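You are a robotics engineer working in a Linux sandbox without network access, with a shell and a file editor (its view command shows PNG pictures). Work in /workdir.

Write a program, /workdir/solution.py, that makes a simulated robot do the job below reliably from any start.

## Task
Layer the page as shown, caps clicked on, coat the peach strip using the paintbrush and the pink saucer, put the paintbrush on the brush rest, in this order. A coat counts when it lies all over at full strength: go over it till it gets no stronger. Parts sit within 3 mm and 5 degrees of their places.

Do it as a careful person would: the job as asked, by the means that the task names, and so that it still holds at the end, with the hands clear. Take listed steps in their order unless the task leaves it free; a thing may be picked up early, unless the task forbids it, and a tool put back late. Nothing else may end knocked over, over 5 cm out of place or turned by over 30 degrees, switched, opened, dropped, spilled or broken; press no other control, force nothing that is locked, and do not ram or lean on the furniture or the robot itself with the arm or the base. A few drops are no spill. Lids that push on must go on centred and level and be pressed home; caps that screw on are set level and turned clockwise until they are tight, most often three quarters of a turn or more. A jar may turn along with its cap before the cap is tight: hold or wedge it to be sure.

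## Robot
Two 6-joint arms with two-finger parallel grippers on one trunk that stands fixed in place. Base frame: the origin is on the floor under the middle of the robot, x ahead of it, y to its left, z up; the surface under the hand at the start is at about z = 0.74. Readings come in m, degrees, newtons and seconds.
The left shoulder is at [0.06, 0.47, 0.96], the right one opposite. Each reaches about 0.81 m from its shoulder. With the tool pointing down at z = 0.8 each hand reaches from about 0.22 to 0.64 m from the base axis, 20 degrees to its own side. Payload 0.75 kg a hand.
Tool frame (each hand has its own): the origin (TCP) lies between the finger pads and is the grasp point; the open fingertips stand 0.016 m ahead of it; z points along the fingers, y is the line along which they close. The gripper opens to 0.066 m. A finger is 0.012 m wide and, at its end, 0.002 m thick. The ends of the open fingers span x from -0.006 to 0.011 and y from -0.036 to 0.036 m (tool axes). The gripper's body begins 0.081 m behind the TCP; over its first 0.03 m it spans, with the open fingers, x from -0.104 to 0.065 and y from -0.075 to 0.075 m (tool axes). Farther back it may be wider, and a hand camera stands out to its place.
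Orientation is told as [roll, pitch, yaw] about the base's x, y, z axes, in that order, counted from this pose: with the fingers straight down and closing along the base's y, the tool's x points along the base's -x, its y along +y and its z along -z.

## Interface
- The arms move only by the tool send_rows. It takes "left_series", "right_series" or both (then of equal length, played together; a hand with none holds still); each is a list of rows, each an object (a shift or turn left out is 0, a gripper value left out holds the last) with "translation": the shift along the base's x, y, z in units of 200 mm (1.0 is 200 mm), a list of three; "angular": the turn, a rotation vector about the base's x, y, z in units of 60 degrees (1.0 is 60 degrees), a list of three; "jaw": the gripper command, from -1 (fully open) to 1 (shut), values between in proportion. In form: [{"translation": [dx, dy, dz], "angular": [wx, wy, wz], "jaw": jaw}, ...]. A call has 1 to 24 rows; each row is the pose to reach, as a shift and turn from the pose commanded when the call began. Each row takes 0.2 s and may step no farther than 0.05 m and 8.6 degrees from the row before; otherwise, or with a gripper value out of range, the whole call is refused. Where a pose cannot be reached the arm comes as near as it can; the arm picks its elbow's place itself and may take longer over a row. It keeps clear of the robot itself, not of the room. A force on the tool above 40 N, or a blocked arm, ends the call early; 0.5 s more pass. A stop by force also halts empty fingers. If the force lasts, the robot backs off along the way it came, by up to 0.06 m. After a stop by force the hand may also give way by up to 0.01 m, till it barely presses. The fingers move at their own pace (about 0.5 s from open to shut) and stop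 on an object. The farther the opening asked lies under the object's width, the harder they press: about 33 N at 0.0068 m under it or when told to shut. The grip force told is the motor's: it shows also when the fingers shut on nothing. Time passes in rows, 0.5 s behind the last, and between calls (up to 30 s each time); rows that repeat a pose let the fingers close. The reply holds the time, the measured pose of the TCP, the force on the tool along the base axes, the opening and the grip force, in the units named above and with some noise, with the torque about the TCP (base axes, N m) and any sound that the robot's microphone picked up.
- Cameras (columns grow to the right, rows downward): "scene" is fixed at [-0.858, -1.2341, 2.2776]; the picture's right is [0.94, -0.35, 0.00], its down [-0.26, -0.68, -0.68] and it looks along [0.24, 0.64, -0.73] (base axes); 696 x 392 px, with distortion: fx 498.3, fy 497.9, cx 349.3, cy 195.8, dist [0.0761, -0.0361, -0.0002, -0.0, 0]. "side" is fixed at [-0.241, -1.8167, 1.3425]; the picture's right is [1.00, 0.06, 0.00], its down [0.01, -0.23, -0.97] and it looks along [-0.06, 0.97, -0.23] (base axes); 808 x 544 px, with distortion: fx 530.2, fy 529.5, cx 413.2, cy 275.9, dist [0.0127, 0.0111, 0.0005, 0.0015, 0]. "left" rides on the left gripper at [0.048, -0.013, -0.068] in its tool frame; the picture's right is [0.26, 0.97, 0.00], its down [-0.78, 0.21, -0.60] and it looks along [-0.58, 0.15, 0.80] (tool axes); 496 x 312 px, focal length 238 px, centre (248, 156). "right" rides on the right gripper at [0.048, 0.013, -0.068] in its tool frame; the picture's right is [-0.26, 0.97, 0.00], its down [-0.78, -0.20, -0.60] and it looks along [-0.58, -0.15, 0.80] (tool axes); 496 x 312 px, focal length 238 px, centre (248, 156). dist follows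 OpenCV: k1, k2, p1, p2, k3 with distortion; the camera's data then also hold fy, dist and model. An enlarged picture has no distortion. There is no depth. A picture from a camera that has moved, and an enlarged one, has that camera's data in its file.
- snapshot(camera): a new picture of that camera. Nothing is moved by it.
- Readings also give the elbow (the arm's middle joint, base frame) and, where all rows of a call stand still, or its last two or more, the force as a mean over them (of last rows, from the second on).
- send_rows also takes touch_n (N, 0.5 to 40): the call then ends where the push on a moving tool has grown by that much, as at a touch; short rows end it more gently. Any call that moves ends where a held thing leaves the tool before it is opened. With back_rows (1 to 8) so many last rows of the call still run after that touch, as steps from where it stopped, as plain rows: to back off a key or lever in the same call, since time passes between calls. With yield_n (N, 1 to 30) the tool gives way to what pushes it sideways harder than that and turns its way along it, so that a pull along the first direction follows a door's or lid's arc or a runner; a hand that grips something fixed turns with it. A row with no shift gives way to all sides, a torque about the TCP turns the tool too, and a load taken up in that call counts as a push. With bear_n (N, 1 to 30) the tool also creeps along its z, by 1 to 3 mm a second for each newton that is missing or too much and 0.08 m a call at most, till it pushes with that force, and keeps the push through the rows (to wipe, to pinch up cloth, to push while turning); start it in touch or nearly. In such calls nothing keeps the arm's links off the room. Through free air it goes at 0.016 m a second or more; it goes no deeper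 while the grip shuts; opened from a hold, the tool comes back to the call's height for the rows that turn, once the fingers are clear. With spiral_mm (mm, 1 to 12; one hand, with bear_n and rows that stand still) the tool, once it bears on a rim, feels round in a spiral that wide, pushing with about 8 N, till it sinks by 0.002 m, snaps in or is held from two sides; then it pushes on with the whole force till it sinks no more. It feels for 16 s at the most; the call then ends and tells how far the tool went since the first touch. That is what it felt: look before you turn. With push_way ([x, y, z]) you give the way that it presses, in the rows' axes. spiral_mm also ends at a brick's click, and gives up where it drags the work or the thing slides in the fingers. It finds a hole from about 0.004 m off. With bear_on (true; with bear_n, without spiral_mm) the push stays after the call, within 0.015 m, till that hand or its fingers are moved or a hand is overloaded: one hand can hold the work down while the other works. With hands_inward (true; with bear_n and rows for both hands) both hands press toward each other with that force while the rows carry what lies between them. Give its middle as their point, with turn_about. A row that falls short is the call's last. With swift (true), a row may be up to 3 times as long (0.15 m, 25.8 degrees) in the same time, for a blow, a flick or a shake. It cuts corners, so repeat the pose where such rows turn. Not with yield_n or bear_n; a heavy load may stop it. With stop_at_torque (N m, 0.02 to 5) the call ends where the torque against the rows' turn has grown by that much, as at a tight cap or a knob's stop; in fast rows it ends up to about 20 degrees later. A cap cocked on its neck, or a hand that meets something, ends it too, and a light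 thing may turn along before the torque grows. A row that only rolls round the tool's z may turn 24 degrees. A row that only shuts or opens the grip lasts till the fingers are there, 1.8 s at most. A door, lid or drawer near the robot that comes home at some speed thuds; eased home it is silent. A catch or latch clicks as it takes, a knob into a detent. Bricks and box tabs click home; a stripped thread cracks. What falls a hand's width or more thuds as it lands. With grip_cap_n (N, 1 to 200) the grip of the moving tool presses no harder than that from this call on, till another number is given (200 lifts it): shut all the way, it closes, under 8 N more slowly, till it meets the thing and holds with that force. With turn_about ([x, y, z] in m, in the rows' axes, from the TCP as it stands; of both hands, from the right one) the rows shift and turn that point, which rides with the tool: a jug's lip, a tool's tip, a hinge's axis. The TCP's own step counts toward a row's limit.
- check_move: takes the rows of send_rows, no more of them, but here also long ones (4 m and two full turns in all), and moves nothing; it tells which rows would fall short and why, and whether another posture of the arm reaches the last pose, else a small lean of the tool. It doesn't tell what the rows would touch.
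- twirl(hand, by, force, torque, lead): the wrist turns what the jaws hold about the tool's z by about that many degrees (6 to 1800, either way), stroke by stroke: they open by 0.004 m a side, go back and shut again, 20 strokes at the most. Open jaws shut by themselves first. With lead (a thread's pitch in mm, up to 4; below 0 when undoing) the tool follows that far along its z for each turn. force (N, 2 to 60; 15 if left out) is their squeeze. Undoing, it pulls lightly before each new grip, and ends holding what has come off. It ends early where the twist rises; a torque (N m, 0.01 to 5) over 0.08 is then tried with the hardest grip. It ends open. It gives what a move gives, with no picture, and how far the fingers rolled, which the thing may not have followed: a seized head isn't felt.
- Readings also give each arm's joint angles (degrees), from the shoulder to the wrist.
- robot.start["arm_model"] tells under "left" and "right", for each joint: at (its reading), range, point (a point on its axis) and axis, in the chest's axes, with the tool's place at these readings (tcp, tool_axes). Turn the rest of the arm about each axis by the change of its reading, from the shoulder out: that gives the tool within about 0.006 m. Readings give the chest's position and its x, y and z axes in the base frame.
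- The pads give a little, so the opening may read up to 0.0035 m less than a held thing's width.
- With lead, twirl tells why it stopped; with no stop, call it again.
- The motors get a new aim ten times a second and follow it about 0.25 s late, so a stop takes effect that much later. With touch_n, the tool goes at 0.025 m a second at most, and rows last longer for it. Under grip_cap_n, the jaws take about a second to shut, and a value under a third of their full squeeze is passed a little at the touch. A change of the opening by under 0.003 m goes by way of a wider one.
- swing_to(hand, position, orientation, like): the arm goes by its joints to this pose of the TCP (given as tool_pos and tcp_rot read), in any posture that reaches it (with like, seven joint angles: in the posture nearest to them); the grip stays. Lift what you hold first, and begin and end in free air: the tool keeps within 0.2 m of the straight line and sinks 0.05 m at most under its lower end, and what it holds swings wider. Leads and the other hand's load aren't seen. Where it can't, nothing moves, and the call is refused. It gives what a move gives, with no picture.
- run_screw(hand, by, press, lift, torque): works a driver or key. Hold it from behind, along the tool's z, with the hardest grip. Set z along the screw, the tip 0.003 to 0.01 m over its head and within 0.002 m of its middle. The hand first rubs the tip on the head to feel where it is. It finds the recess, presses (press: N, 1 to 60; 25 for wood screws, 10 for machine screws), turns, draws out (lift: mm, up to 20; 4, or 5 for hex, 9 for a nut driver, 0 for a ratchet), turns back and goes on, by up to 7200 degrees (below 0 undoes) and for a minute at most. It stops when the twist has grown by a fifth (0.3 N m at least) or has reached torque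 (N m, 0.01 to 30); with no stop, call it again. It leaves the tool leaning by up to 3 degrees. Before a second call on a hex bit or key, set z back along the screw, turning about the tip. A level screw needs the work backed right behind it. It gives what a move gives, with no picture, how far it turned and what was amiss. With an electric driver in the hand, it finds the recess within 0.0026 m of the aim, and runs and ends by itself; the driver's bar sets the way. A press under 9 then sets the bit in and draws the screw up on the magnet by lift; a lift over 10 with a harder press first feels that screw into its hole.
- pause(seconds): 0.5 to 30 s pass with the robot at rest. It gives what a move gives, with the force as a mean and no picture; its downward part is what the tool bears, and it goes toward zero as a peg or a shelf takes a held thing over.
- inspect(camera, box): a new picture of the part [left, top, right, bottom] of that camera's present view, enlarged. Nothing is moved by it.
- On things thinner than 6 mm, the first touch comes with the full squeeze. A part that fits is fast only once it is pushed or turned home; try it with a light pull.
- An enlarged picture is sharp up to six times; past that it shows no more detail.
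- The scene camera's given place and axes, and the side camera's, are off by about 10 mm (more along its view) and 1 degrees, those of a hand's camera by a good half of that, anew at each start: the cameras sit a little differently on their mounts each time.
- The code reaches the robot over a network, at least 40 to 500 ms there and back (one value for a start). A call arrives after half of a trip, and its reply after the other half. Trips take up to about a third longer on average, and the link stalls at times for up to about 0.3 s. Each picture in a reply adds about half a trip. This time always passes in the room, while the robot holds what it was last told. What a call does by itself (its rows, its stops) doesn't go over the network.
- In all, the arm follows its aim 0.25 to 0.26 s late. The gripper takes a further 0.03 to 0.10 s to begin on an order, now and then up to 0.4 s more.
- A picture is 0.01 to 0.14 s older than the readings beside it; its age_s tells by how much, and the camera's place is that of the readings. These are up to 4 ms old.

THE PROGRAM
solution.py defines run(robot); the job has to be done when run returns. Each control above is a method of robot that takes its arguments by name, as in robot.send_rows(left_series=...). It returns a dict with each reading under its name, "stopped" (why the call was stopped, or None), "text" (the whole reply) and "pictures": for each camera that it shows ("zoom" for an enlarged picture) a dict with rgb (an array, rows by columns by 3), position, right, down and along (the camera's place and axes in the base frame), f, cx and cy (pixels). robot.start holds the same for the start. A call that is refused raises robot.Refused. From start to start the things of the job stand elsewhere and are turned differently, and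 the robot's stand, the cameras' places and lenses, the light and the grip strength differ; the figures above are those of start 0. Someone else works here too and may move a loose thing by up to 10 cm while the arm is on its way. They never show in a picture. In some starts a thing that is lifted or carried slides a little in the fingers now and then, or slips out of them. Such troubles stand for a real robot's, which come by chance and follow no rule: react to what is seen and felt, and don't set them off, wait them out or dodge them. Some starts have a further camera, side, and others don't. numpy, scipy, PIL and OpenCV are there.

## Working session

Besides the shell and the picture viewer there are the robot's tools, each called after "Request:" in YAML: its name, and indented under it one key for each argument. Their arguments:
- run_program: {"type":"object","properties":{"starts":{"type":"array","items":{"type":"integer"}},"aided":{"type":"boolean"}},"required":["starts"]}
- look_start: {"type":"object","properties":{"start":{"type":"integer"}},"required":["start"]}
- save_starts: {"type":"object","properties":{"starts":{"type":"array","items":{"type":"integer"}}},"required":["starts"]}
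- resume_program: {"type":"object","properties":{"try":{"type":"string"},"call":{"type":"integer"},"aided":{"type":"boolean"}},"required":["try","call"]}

Start 0 reads:
clock: 0.0
left_tool_pos: [0.2658, 0.1143, 1.0699]
left_tcp_rot: [0.8, 0.4, -0.2]
left_ft_force: [0.2, 0.3, -0.1]
left_wrist_torque: [-0.01, 0.02, 0.0]
left_gripper_width: 0.066
left_finger_force: 0.1
left_joint angles: [59.9, 10.9, 0.0, 74.1, 0.0, 95.9, 59.7]
left_elbow: [0.1178, 0.37, 1.2431]
right_tool_pos: [0.2716, -0.097, 1.0697]
right_tcp_rot: [-0.8, 0.4, 0.2]
right_ft_force: [0.1, -0.3, 0.1]
right_wrist_torque: [-0.01, 0.06, 0.01]
right_gripper_width: 0.066
right_finger_force: 0.1
right_joint angles: [60.5, 14.8, 0.0, 68.6, -0.1, 97.6, 60.2]
right_elbow: [0.1261, -0.3531, 1.235]
chest position: [-0.0, 0.0002, 0.9599]
chest axes: [[1.0, 0.0, 0.0], [0.0, 1.0, 0.0], [0.0, 0.0, 1.0]]
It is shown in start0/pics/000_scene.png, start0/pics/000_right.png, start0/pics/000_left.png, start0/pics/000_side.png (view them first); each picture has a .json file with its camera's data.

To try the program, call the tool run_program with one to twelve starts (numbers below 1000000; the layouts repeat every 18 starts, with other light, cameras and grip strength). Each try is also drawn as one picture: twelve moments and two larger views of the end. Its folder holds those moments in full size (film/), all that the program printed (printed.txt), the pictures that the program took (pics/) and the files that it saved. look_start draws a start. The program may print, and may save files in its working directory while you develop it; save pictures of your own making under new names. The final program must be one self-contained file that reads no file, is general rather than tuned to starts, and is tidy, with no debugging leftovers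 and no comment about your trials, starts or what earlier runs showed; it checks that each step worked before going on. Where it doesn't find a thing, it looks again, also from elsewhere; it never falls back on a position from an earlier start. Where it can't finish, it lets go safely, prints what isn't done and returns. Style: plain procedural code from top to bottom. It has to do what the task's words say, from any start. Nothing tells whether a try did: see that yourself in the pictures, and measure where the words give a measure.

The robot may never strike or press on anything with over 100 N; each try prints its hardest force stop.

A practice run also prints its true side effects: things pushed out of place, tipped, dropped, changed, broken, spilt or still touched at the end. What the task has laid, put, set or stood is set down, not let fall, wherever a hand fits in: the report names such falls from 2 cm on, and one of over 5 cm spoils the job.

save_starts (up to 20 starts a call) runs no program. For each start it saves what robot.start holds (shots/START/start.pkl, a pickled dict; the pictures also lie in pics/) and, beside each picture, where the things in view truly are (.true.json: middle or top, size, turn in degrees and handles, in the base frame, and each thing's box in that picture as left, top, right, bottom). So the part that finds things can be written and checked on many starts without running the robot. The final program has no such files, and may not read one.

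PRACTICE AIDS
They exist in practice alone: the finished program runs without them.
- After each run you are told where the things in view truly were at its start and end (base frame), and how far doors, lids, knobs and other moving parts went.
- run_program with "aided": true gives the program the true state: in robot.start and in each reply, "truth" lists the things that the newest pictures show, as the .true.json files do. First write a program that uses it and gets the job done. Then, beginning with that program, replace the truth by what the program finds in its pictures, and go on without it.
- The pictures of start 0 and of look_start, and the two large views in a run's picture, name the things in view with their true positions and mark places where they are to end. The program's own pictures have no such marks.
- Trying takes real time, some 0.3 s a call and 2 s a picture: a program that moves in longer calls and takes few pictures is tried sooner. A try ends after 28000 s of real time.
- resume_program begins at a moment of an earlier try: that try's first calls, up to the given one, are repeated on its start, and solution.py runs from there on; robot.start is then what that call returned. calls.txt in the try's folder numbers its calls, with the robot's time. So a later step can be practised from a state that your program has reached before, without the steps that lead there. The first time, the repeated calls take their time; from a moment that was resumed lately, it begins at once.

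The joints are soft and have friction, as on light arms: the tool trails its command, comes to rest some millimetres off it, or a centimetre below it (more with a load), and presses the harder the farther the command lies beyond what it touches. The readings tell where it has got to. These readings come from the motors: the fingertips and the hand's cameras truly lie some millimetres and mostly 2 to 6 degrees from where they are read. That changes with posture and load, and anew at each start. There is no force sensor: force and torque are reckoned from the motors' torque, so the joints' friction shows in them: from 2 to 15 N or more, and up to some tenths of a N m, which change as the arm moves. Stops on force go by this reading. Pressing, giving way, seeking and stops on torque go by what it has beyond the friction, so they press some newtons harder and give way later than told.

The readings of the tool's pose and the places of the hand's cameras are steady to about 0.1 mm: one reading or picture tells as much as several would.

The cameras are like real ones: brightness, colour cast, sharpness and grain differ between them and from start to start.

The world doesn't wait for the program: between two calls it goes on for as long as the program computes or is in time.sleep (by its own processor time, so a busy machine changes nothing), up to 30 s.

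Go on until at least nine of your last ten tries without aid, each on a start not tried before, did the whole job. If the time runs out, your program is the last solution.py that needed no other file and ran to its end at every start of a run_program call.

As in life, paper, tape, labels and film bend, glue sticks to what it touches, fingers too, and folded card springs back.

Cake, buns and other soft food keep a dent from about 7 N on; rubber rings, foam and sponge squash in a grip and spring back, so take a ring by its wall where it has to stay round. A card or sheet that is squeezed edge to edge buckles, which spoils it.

```bash
cd /workdir; ls -laR . | head -50; for f in start0/pics/*.json; do echo $f; cat $f; echo; done; nproc; free -g; python3 -V
```

```text
.:
total 16
drwxr-xr-x  4 agent agent 4096 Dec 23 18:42 .
drwxr-xr-x 22 root  root  4096 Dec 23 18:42 ..
drwxr-xr-x  2 agent agent 4096 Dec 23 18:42 pics
drwxr-xr-x  3 agent agent 4096 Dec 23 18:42 start0

./pics:
total 8
drwxr-xr-x 2 agent agent 4096 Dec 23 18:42 .
drwxr-xr-x 4 agent agent 4096 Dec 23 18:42 ..

./start0:
total 12
drwxr-xr-x 3 agent agent 4096 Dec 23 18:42 .
drwxr-xr-x 4 agent agent 4096 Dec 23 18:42 ..
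drwxr-xr-x 2 agent agent 4096 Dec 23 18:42 pics

./start0/pics:
total 1500
drwxr-xr-x 2 agent agent   4096 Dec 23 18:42 .
drwxr-xr-x 3 agent agent   4096 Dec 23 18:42 ..
-rw-r--r-- 1 agent agent    198 Jan  1  1970 000_left.json
-rw-r--r-- 1 agent agent 261436 Jan  1  1970 000_left.png
-rw-r--r-- 1 agent agent    200 Jan  1  1970 000_right.json
-rw-r--r-- 1 agent agent 234002 Jan  1  1970 000_right.png
-rw-r--r-- 1 agent agent    276 Jan  1  1970 000_scene.json
-rw-r--r-- 1 agent agent 428905 Jan  1  1970 000_scene.png
-rw-r--r-- 1 agent agent    274 Jan  1  1970 000_side.json
-rw-r--r-- 1 agent agent 578991 Jan  1  1970 000_side.png
start0/pics/000_left.json
{"position": [0.2187, 0.1009, 1.1378], "right": [-0.2527, 0.9675, 0.0162], "down": [0.7812, 0.1941, 0.5933], "along": [0.5709, 0.1626, -0.8048], "f": 238.0, "cx": 248.0, "cy": 156.0, "age_s": 0.051}
start0/pics/000_right.json
{"position": [0.2243, -0.0834, 1.1383], "right": [0.2514, 0.9677, -0.015], "down": [0.7814, -0.1938, 0.5932], "along": [0.5712, -0.1609, -0.8049], "f": 238.0, "cx": 248.0, "cy": 156.0, "age_s": 0.051}
start0/pics/000_scene.json
{"position": [-0.858, -1.2341, 2.2776], "right": [0.9357, -0.3528, 0.0], "down": [-0.2572, -0.6823, -0.6843], "along": [0.2414, 0.6403, -0.7292], "f": 498.3, "cx": 349.3, "cy": 195.8, "fy": 497.9, "dist": [0.0761, -0.0361, -0.0002, -0.0, 0], "model": "radial", "age_s": 0.074}
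start0/pics/000_side.json
{"position": [-0.241, -1.8167, 1.3425], "right": [0.9981, 0.0611, 0.0], "down": [0.0143, -0.2345, -0.972], "along": [-0.0594, 0.9702, -0.2349], "f": 530.2, "cx": 413.2, "cy": 275.9, "fy": 529.5, "dist": [0.0127, 0.0111, 0.0005, 0.0015, 0], "model": "radial", "age_s": 0.107}
2
               total        used        free      shared  buff/cache   available
Mem:               3           0           3           0           0           3
Swap:              0           0           0
Python 3.13.15
```

View /workdir/start0/pics/000_scene.png

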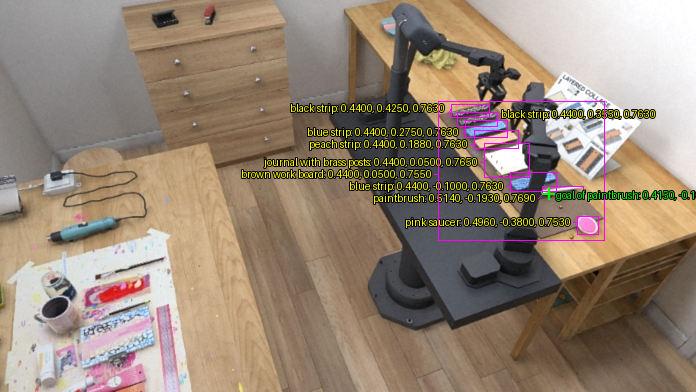

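View /workdir/start0/pics/000_right.png

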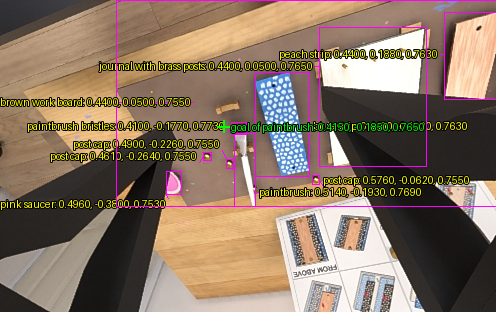

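View /workdir/start0/pics/000_left.png

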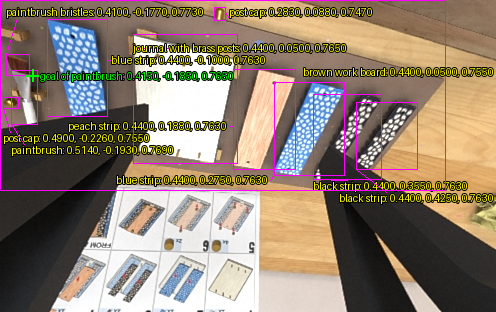

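View /workdir/start0/pics/000_side.png

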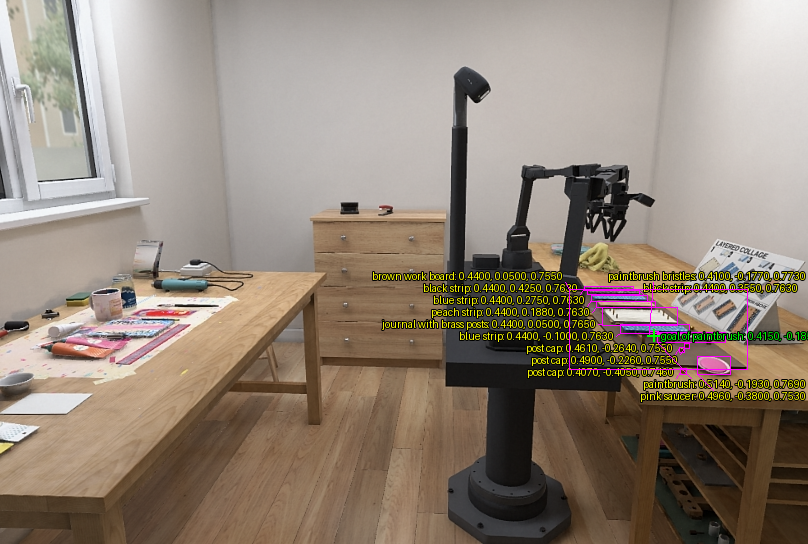

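Request:
save_starts:
  starts: [0,1,2,3,4,5,6,7,8,9,10,11,12,13,14,15,16,17]

```text
shots/0: start.pkl, pics/000_scene.true.json, pics/000_right.true.json, pics/000_left.true.json, pics/000_side.true.json
shots/1: start.pkl, pics/000_scene.true.json, pics/000_right.true.json, pics/000_left.true.json, pics/000_side.true.json
shots/2: start.pkl, pics/000_scene.true.json, pics/000_right.true.json, pics/000_left.true.json, pics/000_side.true.json
shots/3: start.pkl, pics/000_scene.true.json, pics/000_right.true.json, pics/000_left.true.json, pics/000_side.true.json
shots/4: start.pkl, pics/000_scene.true.json, pics/000_right.true.json, pics/000_left.true.json, pics/000_side.true.json
shots/5: start.pkl, pics/000_scene.true.json, pics/000_right.true.json, pics/000_left.true.json, pics/000_side.true.json
shots/6: start.pkl, pics/000_scene.true.json, pics/000_right.true.json, pics/000_left.true.json, pics/000_side.true.json
shots/7: start.pkl, pics/000_scene.true.json, pics/000_right.true.json, pics/000_left.true.json, pics/000_side.true.json
shots/8: start.pkl, pics/000_scene.true.json, pics/000_right.true.json, pics/000_left.true.json, pics/000_side.true.json
shots/9: start.pkl, pics/000_scene.true.json, pics/000_right.true.json, pics/000_left.true.json, pics/000_side.true.json
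shots/10: start.pkl, pics/000_scene.true.json, pics/000_right.true.json, pics/000_left.true.json, pics/000_side.true.json
shots/11: start.pkl, pics/000_scene.true.json, pics/000_right.true.json, pics/000_left.true.json, pics/000_side.true.json
shots/12: start.pkl, pics/000_scene.true.json, pics/000_right.true.json, pics/000_left.true.json, pics/000_side.true.json
shots/13: start.pkl, pics/000_scene.true.json, pics/000_right.true.json, pics/000_left.true.json, pics/000_side.true.json
shots/14: start.pkl, pics/000_scene.true.json, pics/000_right.true.json, pics/000_left.true.json, pics/000_side.true.json
shots/15: start.pkl, pics/000_scene.true.json, pics/000_right.true.json, pics/000_left.true.json, pics/000_side.true.json
shots/16: start.pkl, pics/000_scene.true.json, pics/000_right.true.json, pics/000_left.true.json, pics/000_side.true.json
shots/17: start.pkl, pics/000_scene.true.json, pics/000_right.true.json, pics/000_left.true.json, pics/000_side.true.json
```

```bash
cd /workdir; ls -R shots/0; cat shots/0/pics/000_scene.true.json; echo; cat shots/0/pics/000_left.true.json; python3 -c "
import pickle
d=pickle.load(open('shots/0/start.pkl','rb'))
for k,v in d.items():
    if k=='pictures':
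        for c,p in v.items(): print(c,{a:(b if a!='rgb' else b.shape) for a,b in p.items()})
    else: print(k,':',v)
"
```

```text
shots/0:
pics
start.pkl

shots/0/pics:
000_left.json
000_left.png
000_left.true.json
000_right.json
000_right.png
000_right.true.json
000_scene.json
000_scene.png
000_scene.true.json
000_side.json
000_side.png
000_side.true.json
{"time_s": 0.0, "things": [{"name": "blue strip", "centre": [0.44, 0.275, 0.763], "size": [0.056, 0.2, 0.004], "yaw": -90.0, "tilt": 0, "foot_top_z": [0.761, 0.765], "box": [465, 120, 507, 137]}, {"name": "blue strip", "centre": [0.44, -0.1, 0.763], "size": [0.056, 0.2, 0.004], "yaw": -90.0, "tilt": 0, "foot_top_z": [0.761, 0.765], "box": [510, 172, 556, 191]}, {"name": "black strip", "centre": [0.44, 0.355, 0.763], "size": [0.036, 0.2, 0.004], "yaw": -90.0, "tilt": 0, "foot_top_z": [0.761, 0.765], "box": [457, 112, 497, 126]}, {"name": "black strip", "centre": [0.44, 0.425, 0.763], "size": [0.036, 0.2, 0.004], "yaw": -90.0, "tilt": 0, "foot_top_z": [0.761, 0.765], "box": [451, 104, 489, 117]}, {"name": "peach strip", "centre": [0.44, 0.188, 0.763], "size": [0.058, 0.2, 0.004], "yaw": -90.0, "tilt": 0, "foot_top_z": [0.761, 0.765], "box": [474, 130, 518, 148]}, {"name": "post cap", "centre": [0.461, -0.264, 0.755], "size": [0.014, 0.014, 0.012], "yaw": 53.0, "tilt": 0, "foot_top_z": [0.749, 0.761]}, {"name": "post cap", "centre": [0.576, -0.062, 0.755], "size": [0.014, 0.014, 0.012], "yaw": -141.0, "tilt": 0, "foot_top_z": [0.749, 0.761]}, {"name": "post cap", "centre": [0.283, 0.088, 0.747], "size": [0.014, 0.014, 0.012], "yaw": 86.0, "tilt": 89, "foot_top_z": [0.739, 0.755]}, {"name": "post cap", "centre": [0.49, -0.226, 0.755], "size": [0.014, 0.014, 0.012], "yaw": -106.0, "tilt": 0, "foot_top_z": [0.749, 0.761]},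 {"name": "post cap", "centre": [0.407, -0.405, 0.746], "size": [0.014, 0.014, 0.012], "yaw": 103.0, "tilt": 0, "foot_top_z": [0.74, 0.752]}, {"name": "paintbrush", "centre": [0.514, -0.193, 0.769], "size": [0.192, 0.021, 0.013], "yaw": 171.0, "tilt": 3, "foot_top_z": [0.757, 0.78], "box": [542, 186, 583, 194]}, {"name": "pink saucer", "centre": [0.496, -0.38, 0.753], "size": [0.08, 0.08, 0.013], "yaw": 12.0, "tilt": 14, "foot_top_z": [0.736, 0.771], "box": [577, 216, 598, 234]}, {"name": "brush rest", "top": [0.415, -0.185, 0.765], "size": [0.04, 0.2], "yaw": 90.0}, {"name": "paintbrush bristles", "centre": [0.41, -0.177, 0.773], "moves": "turns", "axis": [-0.15, -0.99, 0.01], "pivot": [0.419, -0.178, 0.773], "now": 0.1, "shut_open": [-45.0, 45.0]}, {"name": "journal with brass posts", "centre": [0.44, 0.05, 0.765], "size": [0.146, 0.21, 0.032], "yaw": -90.0, "tilt": 0, "foot_top_z": [0.749, 0.781], "box": [484, 143, 529, 177]}, {"name": "brown work board", "centre": [0.44, 0.05, 0.755], "size": [0.84, 0.3, 0.03], "yaw": -90.0, "tilt": 0, "foot_top_z": [0.74, 0.77], "box": [438, 101, 604, 240]}]}
{"time_s": 0.0, "things": [{"name": "blue strip", "centre": [0.44, 0.275, 0.763], "size": [0.056, 0.2, 0.004], "yaw": -90.0, "tilt": 0, "foot_top_z": [0.761, 0.765], "box": [274, 82, 344, 175]}, {"name": "blue strip", "centre": [0.44, -0.1, 0.763], "size": [0.056, 0.2, 0.004], "yaw": -90.0, "tilt": 0, "foot_top_z": [0.761, 0.765], "box": [47, 19, 107, 116]}, {"name": "black strip", "centre": [0.44, 0.355, 0.763], "size": [0.036, 0.2, 0.004], "yaw": -90.0, "tilt": 0, "foot_top_z": [0.761, 0.765], "box": [313, 94, 381, 179]}, {"name": "black strip", "centre": [0.44, 0.425, 0.763], "size": [0.036, 0.2, 0.004], "yaw": -90.0, "tilt": 0, "foot_top_z": [0.761, 0.765], "box": [356, 102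, 417, 169]}, {"name": "peach strip", "centre": [0.44, 0.188, 0.763], "size": [0.058, 0.2, 0.004], "yaw": -90.0, "tilt": 0, "foot_top_z": [0.761, 0.765], "box": [233, 69, 295, 169]}, {"name": "post cap", "centre": [0.461, -0.264, 0.755], "size": [0.014, 0.014, 0.012], "yaw": 53.0, "tilt": 0, "foot_top_z": [0.749, 0.761]}, {"name": "post cap", "centre": [0.576, -0.062, 0.755], "size": [0.014, 0.014, 0.012], "yaw": -141.0, "tilt": 0, "foot_top_z": [0.749, 0.761]}, {"name": "post cap", "centre": [0.283, 0.088, 0.747], "size": [0.014, 0.014, 0.012], "yaw": 86.0, "tilt": 89, "foot_top_z": [0.739, 0.755], "box": [214, 7, 225, 20]}, {"name": "post cap", "centre": [0.49, -0.226, 0.755], "size": [0.014, 0.014, 0.012], "yaw": -106.0, "tilt": 0, "foot_top_z": [0.749, 0.761], "box": [3, 97, 18, 108]}, {"name": "post cap", "centre": [0.407, -0.405, 0.746], "size": [0.014, 0.014, 0.012], "yaw": 103.0, "tilt": 0, "foot_top_z": [0.74, 0.752]}, {"name": "paintbrush", "centre": [0.514, -0.193, 0.769], "size": [0.192, 0.021, 0.013], "yaw": 171.0, "tilt": 3, "foot_top_z": [0.757, 0.78], "box": [11, 70, 37, 124]}, {"name": "pink saucer", "centre": [0.496, -0.38, 0.753], "size": [0.08, 0.08, 0.013], "yaw": 12.0, "tilt": 14, "foot_top_z": [0.736, 0.771]}, {"name": "brush rest", "top": [0.415, -0.185, 0.765], "size": [0.04, 0.2], "yaw": 90.0}, {"name": "paintbrush bristles", "centre": [0.41, -0.177, 0.773], "moves": "turns", "axis": [-0.15, -0.99, 0.01], "pivot": [0.419, -0.178, 0.773], "now": 0.1, "shut_open": [-45.0, 45.0], "box": [6, 54, 29, 75]}, {"name": "journal with brass posts", "centre": [0.44, 0.05, 0.765], "size": [0.146, 0.21, 0.032], "yaw": -90.0, "tilt": 0, "foot_top_z": [0.749, 0.781], "box": [133, 34, 237, 163]}, {"name": "brown work board", "centre": [0.44, 0.05, 0.755], "size":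 [0.84, 0.3, 0.03], "yaw": -90.0, "tilt": 0, "foot_top_z": [0.74, 0.77], "box": [0, 0, 445, 190]}]}stopped : None
text : clock: 0.0
left_tool_pos: [0.2658, 0.1143, 1.0699]
left_tcp_rot: [0.8, 0.4, -0.2]
left_ft_force: [0.2, 0.3, -0.1]
left_wrist_torque: [-0.01, 0.02, 0.0]
left_gripper_width: 0.066
left_finger_force: 0.1
left_joint angles: [59.9, 10.9, 0.0, 74.1, 0.0, 95.9, 59.7]
left_elbow: [0.1178, 0.37, 1.2431]
right_tool_pos: [0.2716, -0.097, 1.0697]
right_tcp_rot: [-0.8, 0.4, 0.2]
right_ft_force: [0.1, -0.3, 0.1]
right_wrist_torque: [-0.01, 0.06, 0.01]
right_gripper_width: 0.066
right_finger_force: 0.1
right_joint angles: [60.5, 14.8, 0.0, 68.6, -0.1, 97.6, 60.2]
right_elbow: [0.1261, -0.3531, 1.235]
chest position: [-0.0, 0.0002, 0.9599]
chest axes: [[1.0, 0.0, 0.0], [0.0, 1.0, 0.0], [0.0, 0.0, 1.0]]
clock : 0.0
left_tool_pos : [0.2658, 0.1143, 1.0699]
left_tcp_rot : [0.8, 0.4, -0.2]
left_ft_force : [0.2, 0.3, -0.1]
left_wrist_torque : [-0.01, 0.02, 0.0]
left_gripper_width : 0.066
left_finger_force : 0.1
left_joint angles : [59.9, 10.9, 0.0, 74.1, 0.0, 95.9, 59.7]
left_elbow : [0.1178, 0.37, 1.2431]
right_tool_pos : [0.2716, -0.097, 1.0697]
right_tcp_rot : [-0.8, 0.4, 0.2]
right_ft_force : [0.1, -0.3, 0.1]
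right_wrist_torque : [-0.01, 0.06, 0.01]
right_gripper_width : 0.066
right_finger_force : 0.1
right_joint angles : [60.5, 14.8, 0.0, 68.6, -0.1, 97.6, 60.2]
right_elbow : [0.1261, -0.3531, 1.235]
chest position : [-0.0, 0.0002, 0.9599]
chest axes : [[1.0, 0.0, 0.0], [0.0, 1.0, 0.0], [0.0, 0.0, 1.0]]
scene {'position': array([-0.858 , -1.2341,  2.2776]), 'right': array([ 0.9357, -0.3528,  0.    ]), 'down': array([-0.2572, -0.6823, -0.6843]), 'along': array([ 0.2414,  0.6403, -0.7292]), 'f': 498.3, 'cx': 349.3, 'cy': 195.8, 'fy': 497.9, 'dist': array([ 0.0761, -0.0361, -0.0002, -0.    ,  0.    ]), 'model': 'radial', 'age_s': 0.074, 'rgb': (392, 696, 3)}
right {'position': array([ 0.2243, -0.0834,  1.1383]), 'right': array([ 0.2514,  0.9677, -0.015 ]), 'down': array([ 0.7814, -0.1938,  0.5932]), 'along': array([ 0.5712, -0.1609, -0.8049]), 'f': 238.0, 'cx': 248.0, 'cy': 156.0, 'age_s': 0.051, 'rgb': (312, 496, 3)}
left {'position': array([0.2187, 0.1009, 1.1378]), 'right': array([-0.2527,  0.9675,  0.0162]), 'down': array([0.7812, 0.1941, 0.5933]), 'along': array([ 0.5709,  0.1626, -0.8048]), 'f': 238.0, 'cx': 248.0, 'cy': 156.0, 'age_s': 0.051, 'rgb': (312, 496, 3)}
side {'position': array([-0.241 , -1.8167,  1.3425]), 'right': array([0.9981, 0.0611, 0.    ]), 'down': array([ 0.0143, -0.2345, -0.972 ]), 'along': array([-0.0594,  0.9702, -0.2349]), 'f': 530.2, 'cx': 413.2, 'cy': 275.9, 'fy': 529.5, 'dist': array([0.0127, 0.0111, 0.0005, 0.0015, 0.    ]), 'model': 'radial', 'age_s': 0.107, 'rgb': (544, 808, 3)}
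arm_model : {'left': {'at': [59.94, 10.89, 0.0, 74.07, 0.0, 95.9, 59.68], 'range': [[-175.0, 175.0], [-104.0, 70.0], [0.0, 0.0], [2.0, 178.0], [-175.0, 175.0], [-105.0, 126.0], [-175.0, 175.0]], 'point': [[0.06, 0.47, -0.0481], [0.06, 0.47, 0.0], [0.06, 0.47, 0.0], [0.1177, 0.3703, 0.2833], [0.2175, 0.1979, 0.3009], [0.2674, 0.1117, 0.3097], [0.2666, 0.113, 0.2049]], 'axis': [[0.0, 0.0, -1.0], [0.8655, 0.5009, 0.0], [0.0, 0.0, 0.0], [0.8655, 0.5009, 0.0], [-0.4989, 0.8622, -0.0878], [0.8655, 0.5009, 0.0], [0.0076, -0.0131, 0.9999]], 'slides': [False, False, False, False, False, False, False], 'tcp': [0.2659, 0.1143, 0.11], 'tool_axes': [[-1.0, 0.0038, 0.0068], [0.0039, 0.9999, 0.0131], [-0.0068, 0.0131, -0.9999]]}, 'right': {'at': [60.45, 14.78, 0.0, 68.56, -0.05, 97.6, 60.16], 'range': [[-175.0, 175.0], [-104.0, 70.0], [0.0, 0.0], [2.0, 178.0], [-175.0, 175.0], [-105.0, 126.0], [-175.0, 175.0]], 'point': [[0.06, -0.47, -0.048], [0.06, -0.47, 0.0], [0.06, -0.47, 0.0], [0.1261, -0.3533, 0.2749], [0.2241, -0.1805, 0.2981], [0.2731, -0.0941, 0.3097], [0.2723, -0.0956, 0.2049]], 'axis': [[0.0, 0.0, 1.0], [-0.87, 0.4931, 0.0], [0.0, 0.0, 0.0], [-0.87, 0.4931, 0.0], [0.4898, 0.8641, 0.1159], [-0.8699, 0.4932, -0.0009], [-0.0074, -0.0148, -0.9999]], 'slides': [False, False, False, False, False, False, False], 'tcp': [0.2717, -0.097, 0.1099], 'tool_axes': [[-1.0, -0.0042, 0.0066], [-0.0043, 0.9999, -0.0147], [-0.0066, -0.0148, -0.9999]]}}
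```

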